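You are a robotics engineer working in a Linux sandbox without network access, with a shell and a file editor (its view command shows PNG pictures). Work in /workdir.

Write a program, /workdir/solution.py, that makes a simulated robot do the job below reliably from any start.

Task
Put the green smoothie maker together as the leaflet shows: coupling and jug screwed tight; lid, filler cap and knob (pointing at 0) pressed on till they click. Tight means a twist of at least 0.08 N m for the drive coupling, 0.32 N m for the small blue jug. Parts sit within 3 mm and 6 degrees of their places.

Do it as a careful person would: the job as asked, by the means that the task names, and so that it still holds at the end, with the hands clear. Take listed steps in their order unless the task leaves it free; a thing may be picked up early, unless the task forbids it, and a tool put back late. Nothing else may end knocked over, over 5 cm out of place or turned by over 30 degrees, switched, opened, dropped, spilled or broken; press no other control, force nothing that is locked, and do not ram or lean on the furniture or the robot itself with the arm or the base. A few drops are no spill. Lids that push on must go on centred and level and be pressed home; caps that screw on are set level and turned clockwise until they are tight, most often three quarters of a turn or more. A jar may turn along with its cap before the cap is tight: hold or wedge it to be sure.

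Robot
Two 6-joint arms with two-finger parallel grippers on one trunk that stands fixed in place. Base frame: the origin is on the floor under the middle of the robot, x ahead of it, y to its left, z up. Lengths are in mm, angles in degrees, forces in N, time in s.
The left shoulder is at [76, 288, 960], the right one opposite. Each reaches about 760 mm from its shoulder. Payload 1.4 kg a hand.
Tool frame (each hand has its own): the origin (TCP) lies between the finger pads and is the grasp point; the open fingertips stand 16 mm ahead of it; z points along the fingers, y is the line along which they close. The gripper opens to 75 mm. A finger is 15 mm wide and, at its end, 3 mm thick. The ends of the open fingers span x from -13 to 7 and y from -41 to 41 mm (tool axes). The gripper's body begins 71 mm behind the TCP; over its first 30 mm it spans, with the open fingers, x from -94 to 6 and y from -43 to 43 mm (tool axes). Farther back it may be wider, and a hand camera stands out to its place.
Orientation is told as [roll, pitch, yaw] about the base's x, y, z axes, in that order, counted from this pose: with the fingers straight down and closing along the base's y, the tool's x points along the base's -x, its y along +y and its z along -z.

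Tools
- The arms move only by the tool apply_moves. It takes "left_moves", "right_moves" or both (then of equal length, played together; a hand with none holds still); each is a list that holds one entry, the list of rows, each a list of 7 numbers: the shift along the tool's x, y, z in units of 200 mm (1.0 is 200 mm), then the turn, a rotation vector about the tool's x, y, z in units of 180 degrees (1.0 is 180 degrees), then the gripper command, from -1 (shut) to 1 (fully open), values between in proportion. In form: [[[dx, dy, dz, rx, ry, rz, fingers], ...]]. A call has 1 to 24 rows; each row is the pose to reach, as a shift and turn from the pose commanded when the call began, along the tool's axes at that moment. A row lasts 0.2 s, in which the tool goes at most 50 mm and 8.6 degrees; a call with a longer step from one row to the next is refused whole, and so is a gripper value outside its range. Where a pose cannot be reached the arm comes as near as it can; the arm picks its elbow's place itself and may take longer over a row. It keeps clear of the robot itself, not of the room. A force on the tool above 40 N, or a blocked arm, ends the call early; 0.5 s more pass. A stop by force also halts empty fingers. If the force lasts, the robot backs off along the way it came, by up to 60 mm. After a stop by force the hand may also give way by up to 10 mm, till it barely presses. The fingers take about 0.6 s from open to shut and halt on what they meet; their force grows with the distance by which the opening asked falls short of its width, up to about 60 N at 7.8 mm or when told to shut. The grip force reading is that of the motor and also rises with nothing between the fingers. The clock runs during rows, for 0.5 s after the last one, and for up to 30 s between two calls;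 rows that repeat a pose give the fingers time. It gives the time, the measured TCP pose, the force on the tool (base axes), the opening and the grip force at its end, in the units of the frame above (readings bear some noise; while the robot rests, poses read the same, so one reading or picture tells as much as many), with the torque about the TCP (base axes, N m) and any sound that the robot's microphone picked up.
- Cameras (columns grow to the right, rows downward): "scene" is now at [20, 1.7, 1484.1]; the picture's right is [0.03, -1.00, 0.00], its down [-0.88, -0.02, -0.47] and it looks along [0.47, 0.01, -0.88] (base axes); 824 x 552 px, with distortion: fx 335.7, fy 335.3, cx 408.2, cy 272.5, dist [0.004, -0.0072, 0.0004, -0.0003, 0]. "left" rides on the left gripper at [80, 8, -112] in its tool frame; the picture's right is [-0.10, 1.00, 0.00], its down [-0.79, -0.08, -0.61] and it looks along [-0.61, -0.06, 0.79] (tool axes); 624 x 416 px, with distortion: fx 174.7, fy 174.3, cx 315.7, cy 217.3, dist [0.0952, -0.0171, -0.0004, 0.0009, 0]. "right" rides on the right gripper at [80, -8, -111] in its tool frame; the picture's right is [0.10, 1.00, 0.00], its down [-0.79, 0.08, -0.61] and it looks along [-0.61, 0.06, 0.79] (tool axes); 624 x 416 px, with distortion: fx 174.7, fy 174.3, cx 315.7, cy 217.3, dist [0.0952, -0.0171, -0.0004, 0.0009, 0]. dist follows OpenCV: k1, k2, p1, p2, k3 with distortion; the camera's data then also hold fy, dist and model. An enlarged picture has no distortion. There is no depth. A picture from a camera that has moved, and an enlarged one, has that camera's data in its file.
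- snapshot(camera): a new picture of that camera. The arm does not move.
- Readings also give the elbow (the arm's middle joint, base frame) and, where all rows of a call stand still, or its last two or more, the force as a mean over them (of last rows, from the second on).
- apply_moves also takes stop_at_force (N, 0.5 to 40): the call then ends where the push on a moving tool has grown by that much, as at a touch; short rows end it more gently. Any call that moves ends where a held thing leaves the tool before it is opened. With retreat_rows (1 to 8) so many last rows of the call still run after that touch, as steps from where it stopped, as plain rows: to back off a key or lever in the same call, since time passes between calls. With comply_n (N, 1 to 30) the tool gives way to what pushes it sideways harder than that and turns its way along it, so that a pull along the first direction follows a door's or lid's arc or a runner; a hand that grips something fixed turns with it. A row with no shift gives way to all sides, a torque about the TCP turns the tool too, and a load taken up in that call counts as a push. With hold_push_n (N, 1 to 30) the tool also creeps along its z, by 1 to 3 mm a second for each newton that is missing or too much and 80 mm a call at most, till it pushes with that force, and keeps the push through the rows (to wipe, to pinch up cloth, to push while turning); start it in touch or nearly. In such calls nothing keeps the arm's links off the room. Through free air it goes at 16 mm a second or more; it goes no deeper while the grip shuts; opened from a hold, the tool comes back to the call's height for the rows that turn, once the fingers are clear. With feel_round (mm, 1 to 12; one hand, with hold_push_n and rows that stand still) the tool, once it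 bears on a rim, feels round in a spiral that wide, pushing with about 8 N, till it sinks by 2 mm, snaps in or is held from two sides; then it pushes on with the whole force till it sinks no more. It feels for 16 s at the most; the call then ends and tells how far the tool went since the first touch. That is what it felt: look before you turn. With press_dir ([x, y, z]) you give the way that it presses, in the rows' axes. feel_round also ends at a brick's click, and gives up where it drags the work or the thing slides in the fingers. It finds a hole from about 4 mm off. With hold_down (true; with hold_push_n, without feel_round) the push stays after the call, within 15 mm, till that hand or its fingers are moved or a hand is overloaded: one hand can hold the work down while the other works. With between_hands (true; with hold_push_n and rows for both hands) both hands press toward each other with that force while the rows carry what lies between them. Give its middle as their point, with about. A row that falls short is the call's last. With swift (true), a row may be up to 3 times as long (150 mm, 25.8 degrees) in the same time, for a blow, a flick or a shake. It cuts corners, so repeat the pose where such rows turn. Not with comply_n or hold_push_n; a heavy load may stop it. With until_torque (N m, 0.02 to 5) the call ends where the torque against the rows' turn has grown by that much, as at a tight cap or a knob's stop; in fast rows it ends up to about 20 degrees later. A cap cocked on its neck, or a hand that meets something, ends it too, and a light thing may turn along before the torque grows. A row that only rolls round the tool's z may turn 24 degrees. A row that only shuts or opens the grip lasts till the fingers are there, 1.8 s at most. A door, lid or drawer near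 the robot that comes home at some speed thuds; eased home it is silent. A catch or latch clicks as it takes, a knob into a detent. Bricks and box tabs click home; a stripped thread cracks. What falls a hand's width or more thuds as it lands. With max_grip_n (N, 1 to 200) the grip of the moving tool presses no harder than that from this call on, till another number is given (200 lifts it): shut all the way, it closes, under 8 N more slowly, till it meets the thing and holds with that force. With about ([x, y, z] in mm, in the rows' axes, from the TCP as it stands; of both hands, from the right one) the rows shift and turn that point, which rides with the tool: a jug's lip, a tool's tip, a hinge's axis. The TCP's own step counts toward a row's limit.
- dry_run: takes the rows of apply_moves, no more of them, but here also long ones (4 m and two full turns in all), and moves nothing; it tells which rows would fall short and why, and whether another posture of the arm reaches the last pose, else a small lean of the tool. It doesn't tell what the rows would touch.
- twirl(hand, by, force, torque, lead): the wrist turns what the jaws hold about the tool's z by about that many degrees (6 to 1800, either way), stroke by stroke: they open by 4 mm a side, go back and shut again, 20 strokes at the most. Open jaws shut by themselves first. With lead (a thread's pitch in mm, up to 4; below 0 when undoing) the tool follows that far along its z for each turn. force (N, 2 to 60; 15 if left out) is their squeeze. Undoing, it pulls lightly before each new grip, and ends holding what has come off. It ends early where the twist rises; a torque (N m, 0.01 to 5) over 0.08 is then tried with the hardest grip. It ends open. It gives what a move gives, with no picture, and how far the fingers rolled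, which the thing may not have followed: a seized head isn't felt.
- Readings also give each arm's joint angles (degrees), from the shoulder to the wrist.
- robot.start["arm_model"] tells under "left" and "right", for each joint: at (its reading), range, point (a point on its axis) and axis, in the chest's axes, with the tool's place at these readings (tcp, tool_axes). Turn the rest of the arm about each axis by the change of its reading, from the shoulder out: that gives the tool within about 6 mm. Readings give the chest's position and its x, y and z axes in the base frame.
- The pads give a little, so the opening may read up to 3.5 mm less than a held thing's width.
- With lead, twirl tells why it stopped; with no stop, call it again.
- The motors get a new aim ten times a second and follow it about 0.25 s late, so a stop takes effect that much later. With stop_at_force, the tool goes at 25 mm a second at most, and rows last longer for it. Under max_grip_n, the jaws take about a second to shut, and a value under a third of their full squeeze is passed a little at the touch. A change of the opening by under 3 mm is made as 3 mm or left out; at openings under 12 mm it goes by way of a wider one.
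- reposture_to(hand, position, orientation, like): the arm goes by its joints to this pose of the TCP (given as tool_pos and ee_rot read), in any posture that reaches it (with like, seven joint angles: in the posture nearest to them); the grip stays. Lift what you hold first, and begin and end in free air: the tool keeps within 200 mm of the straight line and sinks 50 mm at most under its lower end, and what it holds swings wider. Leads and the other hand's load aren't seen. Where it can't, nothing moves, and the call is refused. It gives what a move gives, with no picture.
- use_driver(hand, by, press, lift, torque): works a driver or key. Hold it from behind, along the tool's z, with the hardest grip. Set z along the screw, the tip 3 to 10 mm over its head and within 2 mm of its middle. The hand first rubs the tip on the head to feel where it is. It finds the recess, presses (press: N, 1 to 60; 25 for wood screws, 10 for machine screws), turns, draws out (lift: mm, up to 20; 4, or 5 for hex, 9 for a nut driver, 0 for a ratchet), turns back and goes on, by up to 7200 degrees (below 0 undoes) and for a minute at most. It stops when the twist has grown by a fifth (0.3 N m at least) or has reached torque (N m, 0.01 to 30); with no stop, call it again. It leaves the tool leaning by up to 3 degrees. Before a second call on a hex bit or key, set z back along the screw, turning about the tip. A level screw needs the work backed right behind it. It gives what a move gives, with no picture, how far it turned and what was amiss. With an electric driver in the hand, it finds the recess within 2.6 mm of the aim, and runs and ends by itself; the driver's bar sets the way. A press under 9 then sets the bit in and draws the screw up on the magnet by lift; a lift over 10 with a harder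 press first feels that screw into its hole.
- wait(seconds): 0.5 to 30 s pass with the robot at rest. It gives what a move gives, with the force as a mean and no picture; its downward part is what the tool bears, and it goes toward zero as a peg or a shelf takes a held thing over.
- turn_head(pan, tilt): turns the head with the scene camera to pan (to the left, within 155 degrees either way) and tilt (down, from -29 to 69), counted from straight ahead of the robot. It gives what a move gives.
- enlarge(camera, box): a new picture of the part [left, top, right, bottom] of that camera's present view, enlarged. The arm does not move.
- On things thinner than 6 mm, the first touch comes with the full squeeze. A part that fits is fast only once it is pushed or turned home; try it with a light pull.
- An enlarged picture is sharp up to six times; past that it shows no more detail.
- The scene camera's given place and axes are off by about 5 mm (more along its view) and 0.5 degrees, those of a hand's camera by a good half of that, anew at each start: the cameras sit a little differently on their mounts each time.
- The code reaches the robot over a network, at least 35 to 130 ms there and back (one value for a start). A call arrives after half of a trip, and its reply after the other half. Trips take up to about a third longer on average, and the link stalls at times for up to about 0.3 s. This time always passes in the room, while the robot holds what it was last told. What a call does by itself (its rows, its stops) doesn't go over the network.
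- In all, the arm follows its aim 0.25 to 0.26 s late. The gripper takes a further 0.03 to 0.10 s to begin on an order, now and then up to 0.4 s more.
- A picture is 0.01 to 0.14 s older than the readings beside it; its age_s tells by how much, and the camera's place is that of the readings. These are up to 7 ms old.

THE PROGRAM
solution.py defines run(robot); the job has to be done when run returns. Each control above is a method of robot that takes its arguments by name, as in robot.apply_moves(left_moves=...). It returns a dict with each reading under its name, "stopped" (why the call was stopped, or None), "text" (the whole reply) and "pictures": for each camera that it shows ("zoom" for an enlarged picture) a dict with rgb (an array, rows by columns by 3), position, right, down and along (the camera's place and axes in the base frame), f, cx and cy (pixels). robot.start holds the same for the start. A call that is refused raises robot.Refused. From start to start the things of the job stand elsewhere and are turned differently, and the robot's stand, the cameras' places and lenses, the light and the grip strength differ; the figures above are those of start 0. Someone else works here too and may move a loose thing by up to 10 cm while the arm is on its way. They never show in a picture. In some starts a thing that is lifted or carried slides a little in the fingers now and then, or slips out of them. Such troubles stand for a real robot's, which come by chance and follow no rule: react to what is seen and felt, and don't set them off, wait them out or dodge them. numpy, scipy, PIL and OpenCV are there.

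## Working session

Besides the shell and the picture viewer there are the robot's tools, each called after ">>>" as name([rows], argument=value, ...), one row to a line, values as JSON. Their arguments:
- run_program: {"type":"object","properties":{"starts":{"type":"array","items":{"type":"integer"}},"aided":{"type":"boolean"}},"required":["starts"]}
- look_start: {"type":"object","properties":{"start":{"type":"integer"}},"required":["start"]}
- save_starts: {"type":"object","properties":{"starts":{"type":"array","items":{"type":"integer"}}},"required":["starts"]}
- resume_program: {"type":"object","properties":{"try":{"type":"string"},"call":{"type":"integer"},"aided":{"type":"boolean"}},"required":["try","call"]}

Start 0 reads:
time: 0.0
left_tool_pos: [243.0, 124.2, 1033.5]
left_ee_rot: [-1.0, -0.4, -0.2]
left_wrist_force: [0.5, 0.4, 0.1]
left_torque: [0.0, -0.01, 0.01]
left_grip_width: 75.0
left_gripper_force: 0.1
left_joint angles: [37.4, 3.5, 0.0, 88.7, 86.9, 89.4, 37.2]
left_elbow: [89.1, 278.0, 1224.1]
right_tool_pos: [262.7, -79.4, 991.1]
right_ee_rot: [-0.2, -0.4, 0.2]
right_wrist_force: [0.0, -0.2, 0.5]
right_torque: [-0.03, -0.03, 0.01]
right_grip_width: 75.0
right_gripper_force: 0.1
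right_joint angles: [42.1, 12.7, 0.0, 87.8, 79.2, 90.4, 41.8]
right_elbow: [117.9, -248.0, 1218.1]
chest position: [-0.2, 0.2, 960.1]
chest axes: [[1.0, -0.0002, 0.0], [0.0002, 1.0, 0.0], [0.0, 0.0, 1.0]]
head pan, tilt: [1.5, 62.0]
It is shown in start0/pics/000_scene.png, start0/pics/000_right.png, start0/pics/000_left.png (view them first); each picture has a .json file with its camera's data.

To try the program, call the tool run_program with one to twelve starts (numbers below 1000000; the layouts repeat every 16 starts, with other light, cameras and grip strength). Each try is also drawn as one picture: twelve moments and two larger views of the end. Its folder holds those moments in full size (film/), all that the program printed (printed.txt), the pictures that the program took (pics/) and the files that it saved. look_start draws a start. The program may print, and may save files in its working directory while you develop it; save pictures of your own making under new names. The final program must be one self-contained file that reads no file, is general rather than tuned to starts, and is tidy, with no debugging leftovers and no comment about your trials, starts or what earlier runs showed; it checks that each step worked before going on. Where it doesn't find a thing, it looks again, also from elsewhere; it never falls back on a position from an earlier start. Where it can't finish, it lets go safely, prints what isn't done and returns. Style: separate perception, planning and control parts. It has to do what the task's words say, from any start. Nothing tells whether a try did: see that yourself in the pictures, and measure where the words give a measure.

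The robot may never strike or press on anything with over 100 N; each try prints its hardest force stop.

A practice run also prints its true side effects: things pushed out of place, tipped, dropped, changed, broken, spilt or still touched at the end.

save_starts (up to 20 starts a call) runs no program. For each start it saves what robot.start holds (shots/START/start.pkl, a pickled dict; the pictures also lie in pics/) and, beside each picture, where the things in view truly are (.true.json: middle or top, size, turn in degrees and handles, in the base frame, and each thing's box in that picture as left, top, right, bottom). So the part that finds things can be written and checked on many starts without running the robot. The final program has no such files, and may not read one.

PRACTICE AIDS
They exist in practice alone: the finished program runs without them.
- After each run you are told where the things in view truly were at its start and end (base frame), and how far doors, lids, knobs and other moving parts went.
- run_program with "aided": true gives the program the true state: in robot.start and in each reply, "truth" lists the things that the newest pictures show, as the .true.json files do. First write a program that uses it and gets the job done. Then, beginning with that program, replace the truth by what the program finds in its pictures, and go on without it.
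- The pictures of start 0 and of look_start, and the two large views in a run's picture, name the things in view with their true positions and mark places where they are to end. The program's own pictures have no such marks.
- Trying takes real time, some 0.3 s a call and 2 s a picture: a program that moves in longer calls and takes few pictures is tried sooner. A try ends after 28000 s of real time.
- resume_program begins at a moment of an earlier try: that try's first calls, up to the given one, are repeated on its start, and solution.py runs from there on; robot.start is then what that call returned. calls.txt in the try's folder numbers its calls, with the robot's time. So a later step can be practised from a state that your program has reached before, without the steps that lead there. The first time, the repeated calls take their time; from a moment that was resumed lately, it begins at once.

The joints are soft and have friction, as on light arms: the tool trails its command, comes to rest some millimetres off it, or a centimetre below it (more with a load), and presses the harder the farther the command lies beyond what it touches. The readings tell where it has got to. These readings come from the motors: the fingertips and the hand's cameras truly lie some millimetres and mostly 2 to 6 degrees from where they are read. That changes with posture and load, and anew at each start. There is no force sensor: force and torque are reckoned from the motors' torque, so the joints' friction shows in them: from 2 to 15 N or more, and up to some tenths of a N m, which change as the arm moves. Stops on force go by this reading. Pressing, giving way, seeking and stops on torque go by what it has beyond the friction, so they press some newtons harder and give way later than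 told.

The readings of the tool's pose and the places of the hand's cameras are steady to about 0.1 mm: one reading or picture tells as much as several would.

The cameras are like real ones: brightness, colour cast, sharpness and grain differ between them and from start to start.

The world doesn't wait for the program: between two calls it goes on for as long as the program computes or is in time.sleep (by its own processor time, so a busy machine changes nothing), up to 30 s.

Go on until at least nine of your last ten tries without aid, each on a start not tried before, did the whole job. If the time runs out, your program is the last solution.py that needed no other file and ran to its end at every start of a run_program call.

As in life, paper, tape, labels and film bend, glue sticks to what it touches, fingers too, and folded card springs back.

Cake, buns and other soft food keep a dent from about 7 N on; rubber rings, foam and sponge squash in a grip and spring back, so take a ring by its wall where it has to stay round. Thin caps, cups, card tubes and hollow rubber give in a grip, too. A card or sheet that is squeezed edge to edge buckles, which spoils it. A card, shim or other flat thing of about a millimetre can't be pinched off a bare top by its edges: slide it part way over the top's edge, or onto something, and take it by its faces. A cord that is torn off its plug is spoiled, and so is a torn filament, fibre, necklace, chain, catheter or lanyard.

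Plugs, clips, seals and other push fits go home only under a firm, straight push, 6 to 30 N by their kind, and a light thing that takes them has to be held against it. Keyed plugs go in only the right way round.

```bash
cd /workdir; ls -laR . | head -50; cat start0/pics/*.json; nproc; free -g; python3 -c "import numpy, scipy, cv2, PIL; print(numpy.__version__, scipy.__version__, cv2.__version__, PIL.__version__)"; pip list 2>/dev/null
```

```text
.:
total 16
drwxr-xr-x  4 agent agent 4096 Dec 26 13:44 .
drwxr-xr-x 22 root  root  4096 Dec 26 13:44 ..
drwxr-xr-x  2 agent agent 4096 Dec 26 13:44 pics
drwxr-xr-x  3 agent agent 4096 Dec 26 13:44 start0

./pics:
total 8
drwxr-xr-x 2 agent agent 4096 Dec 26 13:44 .
drwxr-xr-x 4 agent agent 4096 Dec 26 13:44 ..

./start0:
total 12
drwxr-xr-x 3 agent agent 4096 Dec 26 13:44 .
drwxr-xr-x 4 agent agent 4096 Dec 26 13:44 ..
drwxr-xr-x 2 agent agent 4096 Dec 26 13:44 pics

./start0/pics:
total 1196
drwxr-xr-x 2 agent agent   4096 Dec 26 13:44 .
drwxr-xr-x 3 agent agent   4096 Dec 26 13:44 ..
-rw-r--r-- 1 agent agent    277 Jan  1  1970 000_left.json
-rw-r--r-- 1 agent agent 304099 Jan  1  1970 000_left.png
-rw-r--r-- 1 agent agent    274 Jan  1  1970 000_right.json
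-rw-r--r-- 1 agent agent 354205 Jan  1  1970 000_right.png
-rw-r--r-- 1 agent agent    268 Jan  1  1970 000_scene.json
-rw-r--r-- 1 agent agent 540134 Jan  1  1970 000_scene.png
{"position": [162.2, 134.6, 1144.4], "right": [0.1002, 0.9949, -0.0134], "down": [0.7834, -0.0707, 0.6175], "along": [0.6134, -0.0723, -0.7865], "f": 174.7, "cx": 315.7, "cy": 217.3, "fy": 174.3, "dist": [0.0952, -0.0171, -0.0004, 0.0009, 0], "model": "radial", "age_s": 0.136}{"position": [181.4, -86.1, 1102.1], "right": [-0.1028, 0.9947, -0.0002], "down": [0.782, 0.081, 0.6179], "along": [0.6147, 0.0634, -0.7862], "f": 174.7, "cx": 315.7, "cy": 217.3, "fy": 174.3, "dist": [0.0952, -0.0171, -0.0004, 0.0009, 0], "model": "radial", "age_s": 0.124}{"position": [20.0, 1.7, 1484.1], "right": [0.0256, -0.9997, 0.0], "down": [-0.8823, -0.0226, -0.4702], "along": [0.47, 0.012, -0.8826], "f": 335.7, "cx": 408.2, "cy": 272.5, "fy": 335.3, "dist": [0.004, -0.0072, 0.0004, -0.0003, 0], "model": "radial", "age_s": 0.123}2
               total        used        free      shared  buff/cache   available
Mem:               3           0           3           0           0           3
Swap:              0           0           0
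2.3.5 1.16.1 4.12.0 12.3.0
```

View /workdir/start0/pics/000_scene.png

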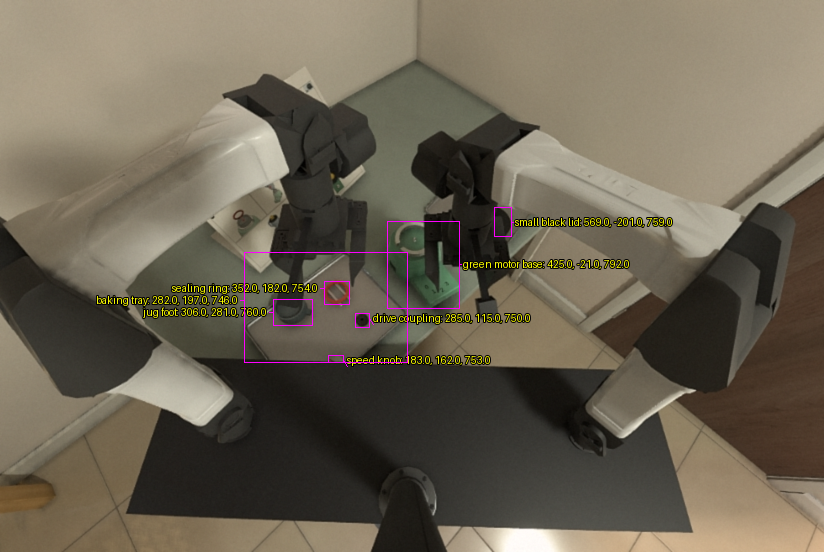

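View /workdir/start0/pics/000_right.png

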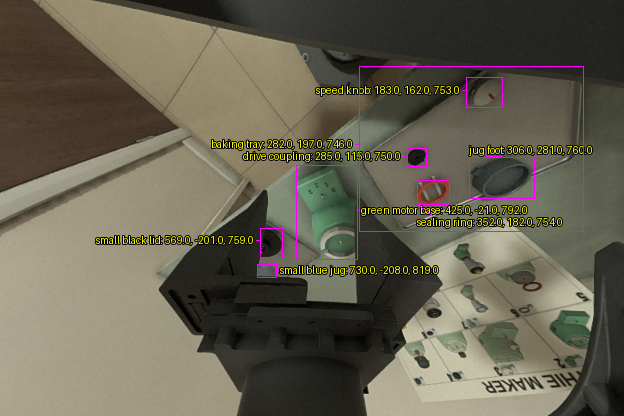

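View /workdir/start0/pics/000_left.png

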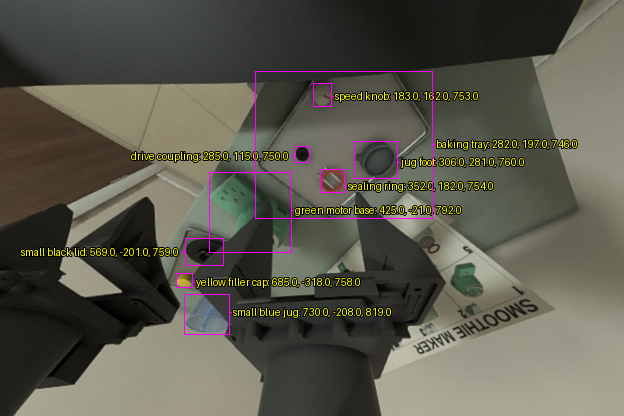

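>>> save_starts(starts=[0,1,2,3,4,5,6,7,8,9,10,11,12,13,14,15])

```text
shots/0: start.pkl, pics/000_scene.true.json, pics/000_right.true.json, pics/000_left.true.json
shots/1: start.pkl, pics/000_scene.true.json, pics/000_right.true.json, pics/000_left.true.json
shots/2: start.pkl, pics/000_scene.true.json, pics/000_right.true.json, pics/000_left.true.json
shots/3: start.pkl, pics/000_scene.true.json, pics/000_right.true.json, pics/000_left.true.json
shots/4: start.pkl, pics/000_scene.true.json, pics/000_right.true.json, pics/000_left.true.json
shots/5: start.pkl, pics/000_scene.true.json, pics/000_right.true.json, pics/000_left.true.json
shots/6: start.pkl, pics/000_scene.true.json, pics/000_right.true.json, pics/000_left.true.json
shots/7: start.pkl, pics/000_scene.true.json, pics/000_right.true.json, pics/000_left.true.json
shots/8: start.pkl, pics/000_scene.true.json, pics/000_right.true.json, pics/000_left.true.json
shots/9: start.pkl, pics/000_scene.true.json, pics/000_right.true.json, pics/000_left.true.json
shots/10: start.pkl, pics/000_scene.true.json, pics/000_right.true.json, pics/000_left.true.json
shots/11: start.pkl, pics/000_scene.true.json, pics/000_right.true.json, pics/000_left.true.json
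shots/12: start.pkl, pics/000_scene.true.json, pics/000_right.true.json, pics/000_left.true.json
shots/13: start.pkl, pics/000_scene.true.json, pics/000_right.true.json, pics/000_left.true.json
shots/14: start.pkl, pics/000_scene.true.json, pics/000_right.true.json, pics/000_left.true.json
shots/15: start.pkl, pics/000_scene.true.json, pics/000_right.true.json, pics/000_left.true.json
```

>>> look_start(start=1)

```text
time: 0.0
left_tool_pos: [256.8, 473.5, 989.1]
left_ee_rot: [0.8, -0.1, 0.4]
left_wrist_force: [0.1, 0.5, -1.0]
left_torque: [-0.03, -0.03, 0.02]
left_grip_width: 75.0
left_gripper_force: 0.1
left_joint angles: [-35.5, 4.9, 0.0, 97.4, 77.1, 90.6, -35.1]
left_elbow: [95.1, 325.0, 1223.0]
right_tool_pos: [268.5, -452.7, 987.9]
right_ee_rot: [-0.9, 0.3, -0.1]
right_wrist_force: [-0.5, 0.3, -0.2]
right_torque: [-0.01, 0.01, 0.0]
right_grip_width: 75.0
right_gripper_force: 0.0
right_joint angles: [-30.6, 4.8, 0.0, 97.9, 77.2, 90.9, -30.5]
right_elbow: [96.0, -321.1, 1223.0]
chest position: [0.1, -0.1, 960.1]
chest axes: [[1.0, 0.0, 0.0], [0.0, 1.0, 0.0], [0.0, 0.0, 1.0]]
head pan, tilt: [-9.6, 56.1]
pictures: runs/002_start1/pics/000_scene.png, runs/002_start1/pics/000_right.png, runs/002_start1/pics/000_left.png
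```

```bash
cd /workdir; ls shots/0 shots/0/pics; cat shots/0/pics/000_left.true.json; echo; cat shots/1/pics/000_scene.true.json; python3 -c "
import pickle
s=pickle.load(open('shots/0/start.pkl','rb'))
for k,v in s.items():
    if k=='pictures':
        for c,p in v.items(): print(c,{a:(b if a!='rgb' else b.shape) for a,b in p.items()})
    else: print(k,repr(v))
"
```

```text
shots/0:
pics
start.pkl

shots/0/pics:
000_left.json
000_left.png
000_left.true.json
000_right.json
000_right.png
000_right.true.json
000_scene.json
000_scene.png
000_scene.true.json
{"time_s": 0.0, "things": [{"name": "green motor base", "centre": [425.0, -21.0, 792.0], "size": [128.0, 199.0, 104.0], "yaw": -56.0, "tilt": 0, "foot_top_z": [740.0, 844.0], "box": [209, 172, 291, 252]}, {"name": "jug foot", "centre": [306.0, 281.0, 760.0], "size": [90.0, 70.0, 32.0], "yaw": 83.0, "tilt": 0, "foot_top_z": [744.0, 776.0], "box": [354, 141, 397, 178]}, {"name": "sealing ring", "centre": [352.0, 182.0, 754.0], "size": [59.0, 59.0, 4.0], "yaw": -45.0, "tilt": 0, "foot_top_z": [752.0, 756.0], "box": [320, 169, 344, 192]}, {"name": "speed knob", "centre": [183.0, 162.0, 753.0], "size": [32.0, 32.0, 18.0], "yaw": -115.0, "tilt": 0, "foot_top_z": [744.0, 762.0], "box": [313, 83, 331, 106]}, {"name": "drive coupling", "centre": [285.0, 115.0, 750.0], "size": [30.0, 30.0, 12.0], "yaw": -45.0, "tilt": 0, "foot_top_z": [744.0, 756.0], "box": [295, 146, 309, 162]}, {"name": "small blue jug", "centre": [730.0, -208.0, 819.0], "size": [154.0, 111.0, 150.0], "yaw": 144.0, "tilt": 0, "foot_top_z": [744.0, 894.0], "box": [184, 294, 229, 334]}, {"name": "small black lid", "centre": [569.0, -201.0, 759.0], "size": [116.0, 116.0, 30.0], "yaw": -36.0, "tilt": 0, "foot_top_z": [744.0, 774.0], "box": [185, 238, 223, 265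]}, {"name": "yellow filler cap", "centre": [685.0, -318.0, 758.0], "size": [44.0, 44.0, 28.0], "yaw": -36.0, "tilt": 0, "foot_top_z": [744.0, 772.0], "box": [176, 273, 192, 287]}, {"name": "baking tray", "centre": [282.0, 197.0, 746.0], "size": [300.0, 240.0, 12.0], "yaw": -45.0, "tilt": 0, "foot_top_z": [740.0, 752.0], "box": [255, 71, 432, 218]}]}
{"time_s": 0.0, "things": [{"name": "green motor base", "centre": [609.0, -7.0, 792.0], "size": [128.0, 199.0, 104.0], "yaw": -86.0, "tilt": 0, "foot_top_z": [740.0, 844.0], "box": [348, 210, 396, 285]}, {"name": "jug foot", "centre": [592.0, 282.0, 760.0], "size": [90.0, 70.0, 32.0], "yaw": 75.0, "tilt": 0, "foot_top_z": [744.0, 776.0], "box": [251, 257, 286, 284]}, {"name": "sealing ring", "centre": [575.0, 179.0, 754.0], "size": [59.0, 59.0, 4.0], "yaw": -87.0, "tilt": 0, "foot_top_z": [752.0, 756.0], "box": [296, 262, 318, 281]}, {"name": "speed knob", "centre": [454.0, 260.0, 753.0], "size": [32.0, 32.0, 18.0], "yaw": -32.0, "tilt": 0, "foot_top_z": [744.0, 762.0], "box": [266, 309, 281, 323]}, {"name": "drive coupling", "centre": [480.0, 173.0, 750.0], "size": [30.0, 30.0, 12.0], "yaw": -87.0, "tilt": 0, "foot_top_z": [744.0, 756.0], "box": [303, 296, 316, 308]}, {"name": "small blue jug", "centre": [614.0, -336.0, 819.0], "size": [154.0, 111.0, 150.0], "yaw": 96.0, "tilt": 0, "foot_top_z": [744.0, 894.0], "box": [465, 187, 519, 247]}, {"name": "small black lid", "centre": [510.0, -213.0, 759.0], "size": [116.0, 116.0, 30.0], "yaw": -84.0, "tilt": 0, "foot_top_z": [744.0, 774.0], "box": [432, 252, 475, 288]}, {"name": "yellow filler cap", "centre": [503.0, -378.0, 758.0], "size": [44.0, 44.0, 28.0], "yaw": -84.0, "tilt": 0, "foot_top_z": [744.0, 772.0], "box": [504, 255, 522, 272]}, {"name": "baking tray", "centre": [563.0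, -285.0, 746.0], "size": [300.0, 240.0, 12.0], "yaw": -84.0, "tilt": 0, "foot_top_z": [740.0, 752.0], "box": [412, 213, 540, 301]}, {"name": "baking tray", "centre": [531.0, 236.0, 746.0], "size": [300.0, 240.0, 12.0], "yaw": -87.0, "tilt": 0, "foot_top_z": [740.0, 752.0], "box": [221, 245, 347, 342]}]}stopped None
text 'time: 0.0\nleft_tool_pos: [243.0, 124.2, 1033.5]\nleft_ee_rot: [-1.0, -0.4, -0.2]\nleft_wrist_force: [0.5, 0.4, 0.1]\nleft_torque: [0.0, -0.01, 0.01]\nleft_grip_width: 75.0\nleft_gripper_force: 0.1\nleft_joint angles: [37.4, 3.5, 0.0, 88.7, 86.9, 89.4, 37.2]\nleft_elbow: [89.1, 278.0, 1224.1]\nright_tool_pos: [262.7, -79.4, 991.1]\nright_ee_rot: [-0.2, -0.4, 0.2]\nright_wrist_force: [0.0, -0.2, 0.5]\nright_torque: [-0.03, -0.03, 0.01]\nright_grip_width: 75.0\nright_gripper_force: 0.1\nright_joint angles: [42.1, 12.7, 0.0, 87.8, 79.2, 90.4, 41.8]\nright_elbow: [117.9, -248.0, 1218.1]\nchest position: [-0.2, 0.2, 960.1]\nchest axes: [[1.0, -0.0002, 0.0], [0.0002, 1.0, 0.0], [0.0, 0.0, 1.0]]\nhead pan, tilt: [1.5, 62.0]'
time 0.0
left_tool_pos [243.0, 124.2, 1033.5]
left_ee_rot [-1.0, -0.4, -0.2]
left_wrist_force [0.5, 0.4, 0.1]
left_torque [0.0, -0.01, 0.01]
left_grip_width 75.0
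left_gripper_force 0.1
left_joint angles [37.4, 3.5, 0.0, 88.7, 86.9, 89.4, 37.2]
left_elbow [89.1, 278.0, 1224.1]
right_tool_pos [262.7, -79.4, 991.1]
right_ee_rot [-0.2, -0.4, 0.2]
right_wrist_force [0.0, -0.2, 0.5]
right_torque [-0.03, -0.03, 0.01]
right_grip_width 75.0
right_gripper_force 0.1
right_joint angles [42.1, 12.7, 0.0, 87.8, 79.2, 90.4, 41.8]
right_elbow [117.9, -248.0, 1218.1]
chest position [-0.2, 0.2, 960.1]
chest axes [[1.0, -0.0002, 0.0], [0.0002, 1.0, 0.0], [0.0, 0.0, 1.0]]
head pan, tilt [1.5, 62.0]
scene {'position': array([  20. ,    1.7, 1484.1]), 'right': array([ 0.0256, -0.9997,  0.    ]), 'down': array([-0.8823, -0.0226, -0.4702]), 'along': array([ 0.47  ,  0.012 , -0.8826]), 'f': 335.7, 'cx': 408.2, 'cy': 272.5, 'fy': 335.3, 'dist': array([ 0.004 , -0.0072,  0.0004, -0.0003,  0.    ]), 'model': 'radial', 'age_s': 0.123, 'rgb': (552, 824, 3)}
right {'position': array([ 181.4,  -86.1, 1102.1]), 'right': array([-1.028e-01,  9.947e-01, -2.000e-04]), 'down': array([0.782 , 0.081 , 0.6179]), 'along': array([ 0.6147,  0.0634, -0.7862]), 'f': 174.7, 'cx': 315.7, 'cy': 217.3, 'fy': 174.3, 'dist': array([ 0.0952, -0.0171, -0.0004,  0.0009,  0.    ]), 'model': 'radial', 'age_s': 0.124, 'rgb': (416, 624, 3)}
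left {'position': array([ 162.2,  134.6, 1144.4]), 'right': array([ 0.1002,  0.9949, -0.0134]), 'down': array([ 0.7834, -0.0707,  0.6175]), 'along': array([ 0.6134, -0.0723, -0.7865]), 'f': 174.7, 'cx': 315.7, 'cy': 217.3, 'fy': 174.3, 'dist': array([ 0.0952, -0.0171, -0.0004,  0.0009,  0.    ]), 'model': 'radial', 'age_s': 0.136, 'rgb': (416, 624, 3)}
arm_model {'left': {'at': [37.42, 3.52, 0.0, 88.68, 86.93, 89.44, 37.19], 'range': [[-148.0, 173.0], [-88.0, 118.0], [0.0, 0.0], [2.0, 175.0], [-88.0, 88.0], [2.0, 178.0], [-118.0, 118.0]], 'point': [[60.0, 300.0, -40.9], [75.9, 287.8, 0.0], [75.9, 287.8, 0.0], [88.8, 278.0, 263.5], [285.0, 127.8, 314.1], [317.3, 103.1, 240.7], [286.1, 126.5, 204.8]], 'axis': [[0.0, 0.0, -1.0], [0.6077, 0.7942, 0.0], [0.0, 0.0, 0.0], [0.6077, 0.7942, 0.0], [0.6077, 0.7942, 0.0], [0.7941, -0.6076, 0.0152], [-0.0061, 0.0171, 0.9998]], 'slides': [False, False, False, False, False, False, False], 'tcp': [242.9, 124.5, 73.5], 'tool_axes': [[-1.0, 0.004, -0.0062], [0.0042, 0.9998, -0.0171], [0.0061, -0.0171, -0.9998]]}, 'right': {'at': [42.06, 12.74, 0.0, 87.82, 79.21, 90.41, 41.82], 'range': [[-148.0, 173.0], [-88.0, 118.0], [0.0, 0.0], [2.0, 175.0], [-88.0, 88.0], [2.0, 178.0], [-118.0, 118.0]], 'point': [[60.0, -300.0, -40.9], [74.8, -286.6, 0.0], [74.8, -286.6, 0.0], [118.0, -247.6, 257.5], [305.0, -78.9, 271.6], [334.6, -52.2, 197.8], [305.5, -78.8, 162.3]], 'axis': [[0.0, 0.0, 1.0], [-0.6699, 0.7425, 0.0], [0.0, 0.0, 0.0], [-0.6699, 0.7425, 0.0], [-0.6699, 0.7425, 0.0], [-0.7425, -0.6699, -0.0041], [0.0078, -0.0026, -1.0]], 'slides': [False, False, False, False, False, False, False], 'tcp': [262.6, -79.3, 31.0], 'tool_axes': [[-1.0, -0.0041, -0.0078], [-0.0041, 1.0, -0.0026], [0.0078, -0.0026, -1.0]]}}
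```

View /workdir/runs/002_start1/pics/000_scene.png

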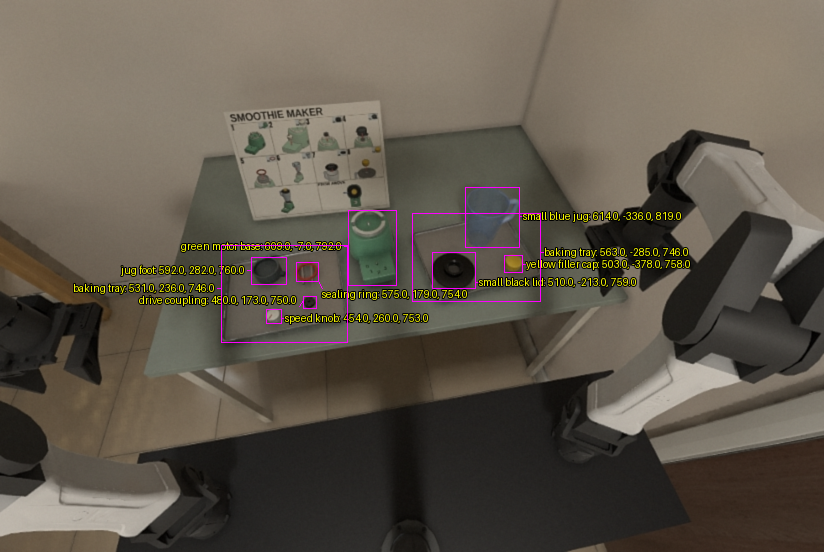

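```bash
cd /workdir; cat > solution.py <<'E'
def run(robot):
    for box in ([220,95,395,225],[225,110,310,170],[300,100,385,160],[235,145,320,200],[305,140,390,200],[245,175,390,222],[335,200,410,290],[240,245,330,330],[420,180,540,300]):
        r=robot.enlarge(camera="scene",box=box)
        print(r["text"], {k:(v if k!='rgb' else v.shape) for k,v in r["pictures"]["zoom"].items()})
    print(dir(robot))
E
python3 - <<'E'
import cv2, numpy as np
ims=[cv2.imread(f'/workdir/shots/{i}/pics/000_scene.png') for i in range(16)]
for k in range(4):
    m=np.vstack([np.hstack(ims[4*k:4*k+2]),np.hstack(ims[4*k+2:4*k+4])])
    cv2.imwrite(f'/workdir/pics/m{k}.png',m)
import json,glob
for i in range(16):
    d={}
    for f in glob.glob(f'/workdir/shots/{i}/pics/*.true.json'):
        for t in json.load(open(f))['things']:
            d[(t['name'],tuple(t['centre']))]=t
    print(i)
    for k in sorted(d): print('   ',k[0],d[k]['centre'],d[k]['size'],d[k]['yaw'])
E
```

```text
0
    baking tray [282.0, 197.0, 746.0] [300.0, 240.0, 12.0] -45.0
    drive coupling [285.0, 115.0, 750.0] [30.0, 30.0, 12.0] -45.0
    green motor base [425.0, -21.0, 792.0] [128.0, 199.0, 104.0] -56.0
    jug foot [306.0, 281.0, 760.0] [90.0, 70.0, 32.0] 83.0
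    sealing ring [352.0, 182.0, 754.0] [59.0, 59.0, 4.0] -45.0
    small black lid [569.0, -201.0, 759.0] [116.0, 116.0, 30.0] -36.0
    small blue jug [730.0, -208.0, 819.0] [154.0, 111.0, 150.0] 144.0
    speed knob [183.0, 162.0, 753.0] [32.0, 32.0, 18.0] -115.0
    yellow filler cap [685.0, -318.0, 758.0] [44.0, 44.0, 28.0] -36.0
1
    baking tray [531.0, 236.0, 746.0] [300.0, 240.0, 12.0] -87.0
    baking tray [563.0, -285.0, 746.0] [300.0, 240.0, 12.0] -84.0
    drive coupling [480.0, 173.0, 750.0] [30.0, 30.0, 12.0] -87.0
    green motor base [609.0, -7.0, 792.0] [128.0, 199.0, 104.0] -86.0
    jug foot [592.0, 282.0, 760.0] [90.0, 70.0, 32.0] 75.0
    sealing ring [575.0, 179.0, 754.0] [59.0, 59.0, 4.0] -87.0
    small black lid [510.0, -213.0, 759.0] [116.0, 116.0, 30.0] -84.0
    small blue jug [614.0, -336.0, 819.0] [154.0, 111.0, 150.0] 96.0
    speed knob [454.0, 260.0, 753.0] [32.0, 32.0, 18.0] -32.0
    yellow filler cap [503.0, -378.0, 758.0] [44.0, 44.0, 28.0] -84.0
2
    baking tray [280.0, 173.0, 746.0] [300.0, 240.0, 12.0] -42.0
    drive coupling [287.0, 92.0, 750.0] [30.0, 30.0, 12.0] -42.0
    green motor base [458.0, 6.0, 792.0] [128.0, 199.0, 104.0] 139.0
    jug foot [295.0, 265.0, 760.0] [90.0, 70.0, 32.0] 131.0
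    leaflet [554.0, 343.0, 873.0] [420.0, 193.0, 265.0] -60.0
    sealing ring [351.0, 162.0, 754.0] [59.0, 59.0, 4.0] -42.0
    small black lid [544.0, -168.0, 759.0] [116.0, 116.0, 30.0] -44.0
    small blue jug [703.0, -198.0, 819.0] [154.0, 111.0, 150.0] 136.0
    speed knob [210.0, 117.0, 753.0] [32.0, 32.0, 18.0] -124.0
    yellow filler cap [643.0, -300.0, 758.0] [44.0, 44.0, 28.0] -44.0
3
    baking tray [284.0, 190.0, 746.0] [300.0, 240.0, 12.0] -43.0
    drive coupling [290.0, 108.0, 750.0] [30.0, 30.0, 12.0] -43.0
    green motor base [411.0, -28.0, 792.0] [128.0, 199.0, 104.0] 132.0
    jug foot [279.0, 299.0, 760.0] [90.0, 70.0, 32.0] 128.0
    leaflet [562.0, 325.0, 873.0] [420.0, 193.0, 265.0] -47.0
    sealing ring [355.0, 177.0, 754.0] [59.0, 59.0, 4.0] -43.0
    small black lid [569.0, -155.0, 759.0] [116.0, 116.0, 30.0] -40.0
    small blue jug [730.0, -171.0, 819.0] [154.0, 111.0, 150.0] 140.0
    speed knob [220.0, 129.0, 753.0] [32.0, 32.0, 18.0] -93.0
    yellow filler cap [679.0, -278.0, 758.0] [44.0, 44.0, 28.0] -40.0
4
    baking tray [504.0, 129.0, 746.0] [300.0, 240.0, 12.0] -88.0
    baking tray [551.0, -414.0, 746.0] [300.0, 240.0, 12.0] -85.0
    drive coupling [451.0, 67.0, 750.0] [30.0, 30.0, 12.0] -88.0
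    green motor base [499.0, -116.0, 792.0] [128.0, 199.0, 104.0] -96.0
    jug foot [518.0, 157.0, 760.0] [90.0, 70.0, 32.0] 171.0
    sealing ring [546.0, 71.0, 754.0] [59.0, 59.0, 4.0] -88.0
    small black lid [499.0, -340.0, 759.0] [116.0, 116.0, 30.0] -85.0
    small blue jug [601.0, -466.0, 819.0] [154.0, 111.0, 150.0] 95.0
    speed knob [444.0, 247.0, 753.0] [32.0, 32.0, 18.0] -107.0
    yellow filler cap [489.0, -505.0, 758.0] [44.0, 44.0, 28.0] -85.0
5
    baking tray [517.0, -406.0, 746.0] [300.0, 240.0, 12.0] -88.0
    drive coupling [483.0, 80.0, 750.0] [30.0, 30.0, 12.0] -90.0
    green motor base [481.0, -99.0, 792.0] [128.0, 199.0, 104.0] -88.0
    jug foot [617.0, 226.0, 760.0] [90.0, 70.0, 32.0] 60.0
    sealing ring [578.0, 80.0, 754.0] [59.0, 59.0, 4.0] -90.0
    small black lid [470.0, -330.0, 759.0] [116.0, 116.0, 30.0] -88.0
    small blue jug [564.0, -461.0, 819.0] [154.0, 111.0, 150.0] 92.0
    speed knob [512.0, 155.0, 753.0] [32.0, 32.0, 18.0] 109.0
    yellow filler cap [450.0, -494.0, 758.0] [44.0, 44.0, 28.0] -88.0
6
    baking tray [453.0, -299.0, 746.0] [300.0, 240.0, 12.0] -90.0
    baking tray [488.0, 240.0, 746.0] [300.0, 240.0, 12.0] -90.0
    drive coupling [433.0, 180.0, 750.0] [30.0, 30.0, 12.0] -90.0
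    green motor base [512.0, -16.0, 792.0] [128.0, 199.0, 104.0] -74.0
    jug foot [569.0, 348.0, 760.0] [90.0, 70.0, 32.0] 132.0
    sealing ring [528.0, 180.0, 754.0] [59.0, 59.0, 4.0] -90.0
    small black lid [408.0, -221.0, 759.0] [116.0, 116.0, 30.0] -90.0
    small blue jug [498.0, -355.0, 819.0] [154.0, 111.0, 150.0] 90.0
    speed knob [423.0, 336.0, 753.0] [32.0, 32.0, 18.0] 1.0
    yellow filler cap [383.0, -384.0, 758.0] [44.0, 44.0, 28.0] -90.0
7
    baking tray [524.0, -271.0, 746.0] [300.0, 240.0, 12.0] -89.0
    baking tray [533.0, 232.0, 746.0] [300.0, 240.0, 12.0] -88.0
    drive coupling [479.0, 171.0, 750.0] [30.0, 30.0, 12.0] -88.0
    green motor base [528.0, -18.0, 792.0] [128.0, 199.0, 104.0] -97.0
    jug foot [542.0, 311.0, 760.0] [90.0, 70.0, 32.0] 28.0
    sealing ring [574.0, 174.0, 754.0] [59.0, 59.0, 4.0] -88.0
    small black lid [477.0, -194.0, 759.0] [116.0, 116.0, 30.0] -89.0
    small blue jug [570.0, -326.0, 819.0] [154.0, 111.0, 150.0] 91.0
    speed knob [438.0, 225.0, 753.0] [32.0, 32.0, 18.0] 137.0
    yellow filler cap [455.0, -357.0, 758.0] [44.0, 44.0, 28.0] -89.0
8
    baking tray [538.0, 290.0, 746.0] [300.0, 240.0, 12.0] -90.0
    baking tray [575.0, -252.0, 746.0] [300.0, 240.0, 12.0] -98.0
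    drive coupling [483.0, 230.0, 750.0] [30.0, 30.0, 12.0] -90.0
    green motor base [542.0, 43.0, 792.0] [128.0, 199.0, 104.0] -83.0
    jug foot [578.0, 350.0, 760.0] [90.0, 70.0, 32.0] -70.0
    sealing ring [578.0, 230.0, 754.0] [59.0, 59.0, 4.0] -90.0
    small black lid [542.0, -168.0, 759.0] [116.0, 116.0, 30.0] -98.0
    small blue jug [612.0, -314.0, 819.0] [154.0, 111.0, 150.0] 82.0
    speed knob [489.0, 318.0, 753.0] [32.0, 32.0, 18.0] 73.0
    yellow filler cap [494.0, -326.0, 758.0] [44.0, 44.0, 28.0] -98.0
9
    baking tray [518.0, 184.0, 746.0] [300.0, 240.0, 12.0] -96.0
    baking tray [559.0, -345.0, 746.0] [300.0, 240.0, 12.0] -76.0
    drive coupling [457.0, 130.0, 750.0] [30.0, 30.0, 12.0] -96.0
    green motor base [582.0, -69.0, 792.0] [128.0, 199.0, 104.0] 95.0
    jug foot [598.0, 254.0, 760.0] [90.0, 70.0, 32.0] -40.0
    sealing ring [552.0, 120.0, 754.0] [59.0, 59.0, 4.0] -96.0
    small black lid [497.0, -280.0, 759.0] [116.0, 116.0, 30.0] -76.0
    small blue jug [617.0, -389.0, 819.0] [154.0, 111.0, 150.0] 104.0
    speed knob [455.0, 320.0, 753.0] [32.0, 32.0, 18.0] -125.0
    yellow filler cap [512.0, -444.0, 758.0] [44.0, 44.0, 28.0] -76.0
10
    baking tray [488.0, 240.0, 746.0] [300.0, 240.0, 12.0] -90.0
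    baking tray [520.0, -281.0, 746.0] [300.0, 240.0, 12.0] -87.0
    drive coupling [433.0, 180.0, 750.0] [30.0, 30.0, 12.0] -90.0
    green motor base [505.0, -4.0, 792.0] [128.0, 199.0, 104.0] -85.0
    jug foot [559.0, 310.0, 760.0] [90.0, 70.0, 32.0] -172.0
    sealing ring [528.0, 180.0, 754.0] [59.0, 59.0, 4.0] -90.0
    small black lid [472.0, -205.0, 759.0] [116.0, 116.0, 30.0] -87.0
    small blue jug [568.0, -336.0, 819.0] [154.0, 111.0, 150.0] 93.0
    speed knob [421.0, 314.0, 753.0] [32.0, 32.0, 18.0] -131.0
    yellow filler cap [454.0, -369.0, 758.0] [44.0, 44.0, 28.0] -87.0
11
    baking tray [514.0, -380.0, 746.0] [300.0, 240.0, 12.0] -97.0
    baking tray [518.0, 141.0, 746.0] [300.0, 240.0, 12.0] -88.0
    drive coupling [465.0, 79.0, 750.0] [30.0, 30.0, 12.0] -88.0
    green motor base [492.0, -121.0, 792.0] [128.0, 199.0, 104.0] -82.0
    jug foot [568.0, 185.0, 760.0] [90.0, 70.0, 32.0] 5.0
    sealing ring [560.0, 82.0, 754.0] [59.0, 59.0, 4.0] -88.0
    small black lid [478.0, -297.0, 759.0] [116.0, 116.0, 30.0] -97.0
    small blue jug [552.0, -441.0, 819.0] [154.0, 111.0, 150.0] 83.0
    speed knob [431.0, 264.0, 753.0] [32.0, 32.0, 18.0] 93.0
    yellow filler cap [434.0, -456.0, 758.0] [44.0, 44.0, 28.0] -97.0
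12
    baking tray [478.0, 270.0, 746.0] [300.0, 240.0, 12.0] -83.0
    baking tray [509.0, -234.0, 746.0] [300.0, 240.0, 12.0] -82.0
    drive coupling [431.0, 204.0, 750.0] [30.0, 30.0, 12.0] -83.0
    green motor base [524.0, 15.0, 792.0] [128.0, 199.0, 104.0] -92.0
    jug foot [542.0, 353.0, 760.0] [90.0, 70.0, 32.0] -120.0
    sealing ring [525.0, 216.0, 754.0] [59.0, 59.0, 4.0] -83.0
    small black lid [453.0, -163.0, 759.0] [116.0, 116.0, 30.0] -82.0
    small blue jug [561.0, -284.0, 819.0] [154.0, 111.0, 150.0] 98.0
    speed knob [421.0, 276.0, 753.0] [32.0, 32.0, 18.0] 172.0
    yellow filler cap [451.0, -328.0, 758.0] [44.0, 44.0, 28.0] -82.0
13
    baking tray [525.0, 291.0, 746.0] [300.0, 240.0, 12.0] -93.0
    baking tray [568.0, -217.0, 746.0] [300.0, 240.0, 12.0] -94.0
    drive coupling [467.0, 234.0, 750.0] [30.0, 30.0, 12.0] -93.0
    green motor base [584.0, 47.0, 792.0] [128.0, 199.0, 104.0] -86.0
    jug foot [568.0, 349.0, 760.0] [90.0, 70.0, 32.0] -73.0
    sealing ring [562.0, 229.0, 754.0] [59.0, 59.0, 4.0] -93.0
    small black lid [528.0, -137.0, 759.0] [116.0, 116.0, 30.0] -94.0
    small blue jug [609.0, -277.0, 819.0] [154.0, 111.0, 150.0] 86.0
    speed knob [432.0, 347.0, 753.0] [32.0, 32.0, 18.0] 133.0
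    yellow filler cap [493.0, -298.0, 758.0] [44.0, 44.0, 28.0] -94.0
14
    baking tray [469.0, 286.0, 746.0] [300.0, 240.0, 12.0] -86.0
    baking tray [495.0, -255.0, 746.0] [300.0, 240.0, 12.0] -75.0
    drive coupling [418.0, 222.0, 750.0] [30.0, 30.0, 12.0] -86.0
    green motor base [514.0, 22.0, 792.0] [128.0, 199.0, 104.0] -86.0
    jug foot [422.0, 321.0, 760.0] [90.0, 70.0, 32.0] 85.0
    sealing ring [513.0, 228.0, 754.0] [59.0, 59.0, 4.0] -86.0
    small black lid [431.0, -191.0, 759.0] [116.0, 116.0, 30.0] -75.0
    small blue jug [553.0, -298.0, 819.0] [154.0, 111.0, 150.0] 105.0
    speed knob [637.0, 252.0, 749.0] [32.0, 32.0, 18.0] 167.0
    yellow filler cap [449.0, -355.0, 758.0] [44.0, 44.0, 28.0] -75.0
15
    baking tray [281.0, 197.0, 746.0] [300.0, 240.0, 12.0] -45.0
    drive coupling [285.0, 115.0, 750.0] [30.0, 30.0, 12.0] -45.0
    green motor base [418.0, -31.0, 792.0] [128.0, 199.0, 104.0] -59.0
    jug foot [290.0, 300.0, 760.0] [90.0, 70.0, 32.0] 148.0
    leaflet [525.0, 404.0, 873.0] [420.0, 193.0, 265.0] -45.0
    sealing ring [352.0, 182.0, 754.0] [59.0, 59.0, 4.0] -45.0
    small black lid [625.0, -121.0, 759.0] [116.0, 116.0, 30.0] -64.0
    small blue jug [765.0, -201.0, 819.0] [154.0, 111.0, 150.0] 116.0
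    speed knob [231.0, 175.0, 753.0] [32.0, 32.0, 18.0] -96.0
```

>>> run_program(starts=[1])

```text
start 1: the program ran to its end; ended at 1 s after 9 calls; force stops 0; side effects: none; picture: runs/003_start1/film.png
truly, at the start (base frame, mm): green motor base middle [609.0, -7.0, 792.0], turned -86.0 degrees; jug foot middle [592.0, 282.0, 760.0], turned 75.0 degrees; sealing ring middle [575.0, 179.0, 754.0], turned -87.0 degrees; speed knob middle [454.0, 260.0, 753.0], turned -32.0 degrees; drive coupling middle [480.0, 173.0, 750.0], turned -87.0 degrees; small blue jug middle [614.0, -336.0, 819.0], turned 96.0 degrees; small black lid middle [510.0, -213.0, 759.0], turned -84.0 degrees; yellow filler cap middle [503.0, -378.0, 758.0], turned -84.0 degrees; baking tray middle [563.0, -285.0, 746.0], turned -84.0 degrees; baking tray middle [531.0, 236.0, 746.0], turned -87.0 degrees
truly, at the end (base frame, mm): green motor base middle [609.0, -7.0, 792.0], turned -86.0 degrees; jug foot middle [592.0, 282.0, 760.0], turned 75.0 degrees; sealing ring middle [575.0, 179.0, 754.0], turned -87.0 degrees; speed knob middle [454.0, 260.0, 753.0], turned -32.0 degrees; drive coupling middle [480.0, 173.0, 750.0], turned -87.0 degrees; small blue jug middle [614.0, -336.0, 819.0], turned 96.0 degrees; small black lid middle [510.0, -213.0, 759.0], turned -84.0 degrees; yellow filler cap middle [503.0, -378.0, 758.0], turned -84.0 degrees; baking tray middle [563.0, -285.0, 746.0], turned -84.0 degrees; baking tray middle [531.0, 236.0, 746.0], turned -87.0 degrees
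485.6]), 'right': array([-0.1673, -0.9859,  0.    ]), 'down': array([-0.8182,  0.1389, -0.5579]), 'along': array([ 0.5501, -0.0934, -0.8299]), 'f': 3065.3, 'cx': 1012.3, 'cy': 1578.8, 'age_s': 0.042, 'rgb': (549, 824, 3)}
9.70 times; it has an f, cx and cy of its own {'position': array([  29.8,  -12.9, 1485.6]), 'right': array([-0.1673, -0.9859,  0.    ]), 'down': array([-0.8182,  0.1389, -0.5579]), 'along': array([ 0.5501, -0.0934, -0.8299]), 'f': 3251.8, 'cx': 1678.9, 'cy': 1245.2, 'age_s': 0.035, 'rgb': (549, 824, 3)}
9.14 times; it has an f, cx and cy of its own {'position': array([  29.8,  -12.9, 1485.6]), 'right': array([-0.1673, -0.9859,  0.    ]), 'down': array([-0.8182,  0.1389, -0.5579]), 'along': array([ 0.5501, -0.0934, -0.8299]), 'f': 3065.3, 'cx': 966.3, 'cy': 1212.3, 'age_s': 0.028, 'rgb': (549, 824, 3)}
5.69 times; it has an f, cx and cy of its own {'position': array([  29.8,  -12.9, 1485.6]), 'right': array([-0.1673, -0.9859,  0.    ]), 'down': array([-0.8182,  0.1389, -0.5579]), 'along': array([ 0.5501, -0.0934, -0.8299]), 'f': 1906.9, 'cx': 927.1, 'cy': 695.7, 'age_s': 0.031, 'rgb': (549, 824, 3)}
6.10 times; it has an f, cx and cy of its own {'position': array([  29.8,  -12.9, 1485.6]), 'right': array([-0.1673, -0.9859,  0.    ]), 'down': array([-0.8182,  0.1389, -0.5579]), 'along': array([ 0.5501, -0.0934, -0.8299]), 'f': 2044.5, 'cx': 629.7, 'cy': 442.6, 'age_s': 0.025, 'rgb': (549, 824, 3)}
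6.46 times; it has an f, cx and cy of its own {'position': array([  29.8,  -12.9, 1485.6]), 'right': array([-0.1673, -0.9859,  0.    ]), 'down': array([-0.8182,  0.1389, -0.5579]), 'along': array([ 0.5501, -0.0934, -0.8299]), 'f': 2165.7, 'cx': 1207.2, 'cy': 178.0, 'age_s': 0.051, 'rgb': (549, 824, 3)}
4.57 times; it has an f, cx and cy of its own {'position': array([  29.8,  -12.9, 1485.6]), 'right': array([-0.1673, -0.9859,  0.    ]), 'down': array([-0.8182,  0.1389, -0.5579]), 'along': array([ 0.5501, -0.0934, -0.8299]), 'f': 1533.7, 'cx': 83.4, 'cy': 423.6, 'age_s': 0.054, 'rgb': (549, 824, 3)}
['Refused', '__class__', '__delattr__', '__dict__', '__dir__', '__doc__', '__eq__', '__firstlineno__', '__format__', '__ge__', '__getattr__', '__getattribute__', '__getstate__', '__gt__', '__hash__', '__init__', '__init_subclass__', '__le__', '__lt__', '__module__', '__ne__', '__new__', '__reduce__', '__reduce_ex__', '__repr__', '__setattr__', '__sizeof__', '__static_attributes__', '__str__', '__subclasshook__', '__weakref__', '_answer', '_n', 'start']
```

```bash
cd /workdir; ls -R runs/003_start1; cat runs/003_start1/calls.txt
```

```text
runs/003_start1:
calls.txt
film
film.png
pics
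printed.txt
solution.py

runs/003_start1/film:
00_0s.png
01_0s.png
02_0s.png
03_0s.png
04_0s.png
05_0s.png
06_1s.png
07_1s.png
08_1s.png
09_1s.png
10_1s.png
11_1s.png

runs/003_start1/pics:
000_left.json
000_left.png
000_right.json
000_right.png
000_scene.json
000_scene.png
001_zoom.json
001_zoom.png
002_zoom.json
002_zoom.png
003_zoom.json
003_zoom.png
004_zoom.json
004_zoom.png
005_zoom.json
005_zoom.png
006_zoom.json
006_zoom.png
007_zoom.json
007_zoom.png
008_zoom.json
008_zoom.png
009_zoom.json
009_zoom.png
1 0.1 s enlarge
2 0.1 s enlarge
3 0.2 s enlarge
4 0.3 s enlarge
5 0.3 s enlarge
6 0.4 s enlarge
7 0.5 s enlarge
8 0.5 s enlarge
9 0.6 s enlarge
```

View /workdir/runs/003_start1/film.png

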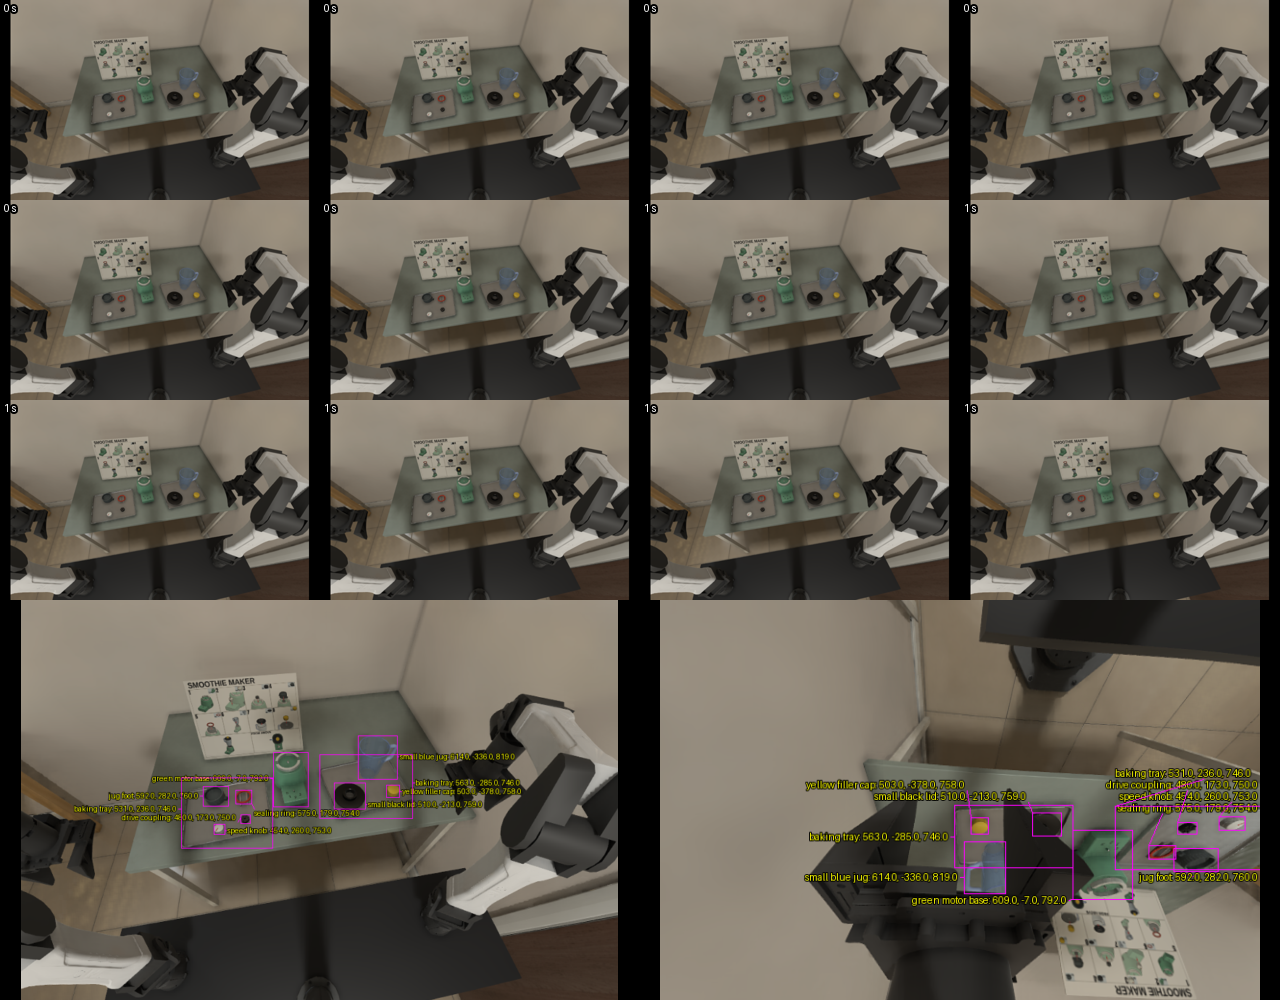

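View /workdir/runs/003_start1/pics/001_zoom.png

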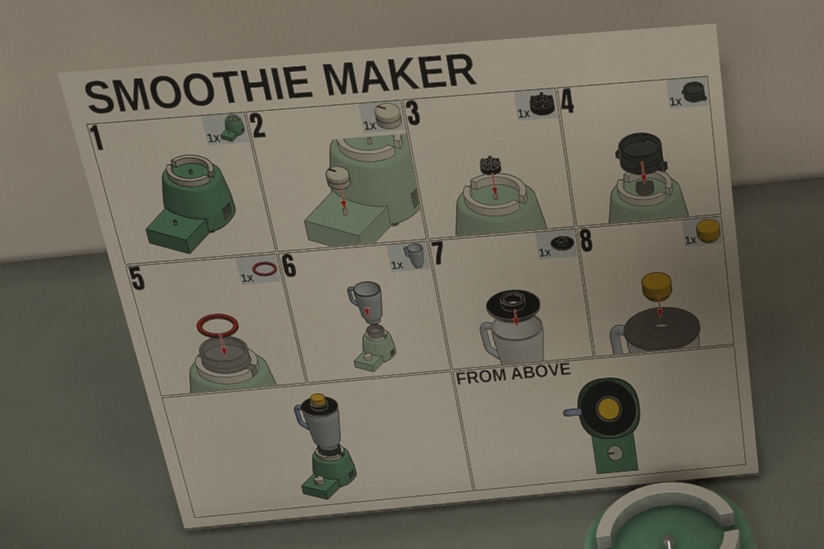

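```bash
cd /workdir; cat > mont.py <<'E'
import sys, cv2, numpy as np
def mont(files,out,cols=2,w=None):
    ims=[cv2.imread(f) if isinstance(f,str) else f for f in files]
    if w: ims=[cv2.resize(i,(w,int(i.shape[0]*w/i.shape[1])),interpolation=cv2.INTER_AREA if w<i.shape[1] else cv2.INTER_CUBIC) for i in ims]
    H=max(i.shape[0] for i in ims);W=max(i.shape[1] for i in ims)
    rows=(len(ims)+cols-1)//cols
    m=np.zeros((rows*H,cols*W,3),np.uint8)
    for k,i in enumerate(ims):
        m[k//cols*H:k//cols*H+i.shape[0],k%cols*W:k%cols*W+i.shape[1]]=i
    cv2.imwrite(out,m)
if __name__=='__main__':
    mont(sys.argv[4:],sys.argv[1],int(sys.argv[2]),int(sys.argv[3]) or None)
E
P=runs/003_start1/pics; python3 mont.py pics/a.png 2 0 $P/00[2-5]_zoom.png; python3 mont.py pics/b.png 2 0 $P/00[6-9]_zoom.png
```

```text
(no output)
```

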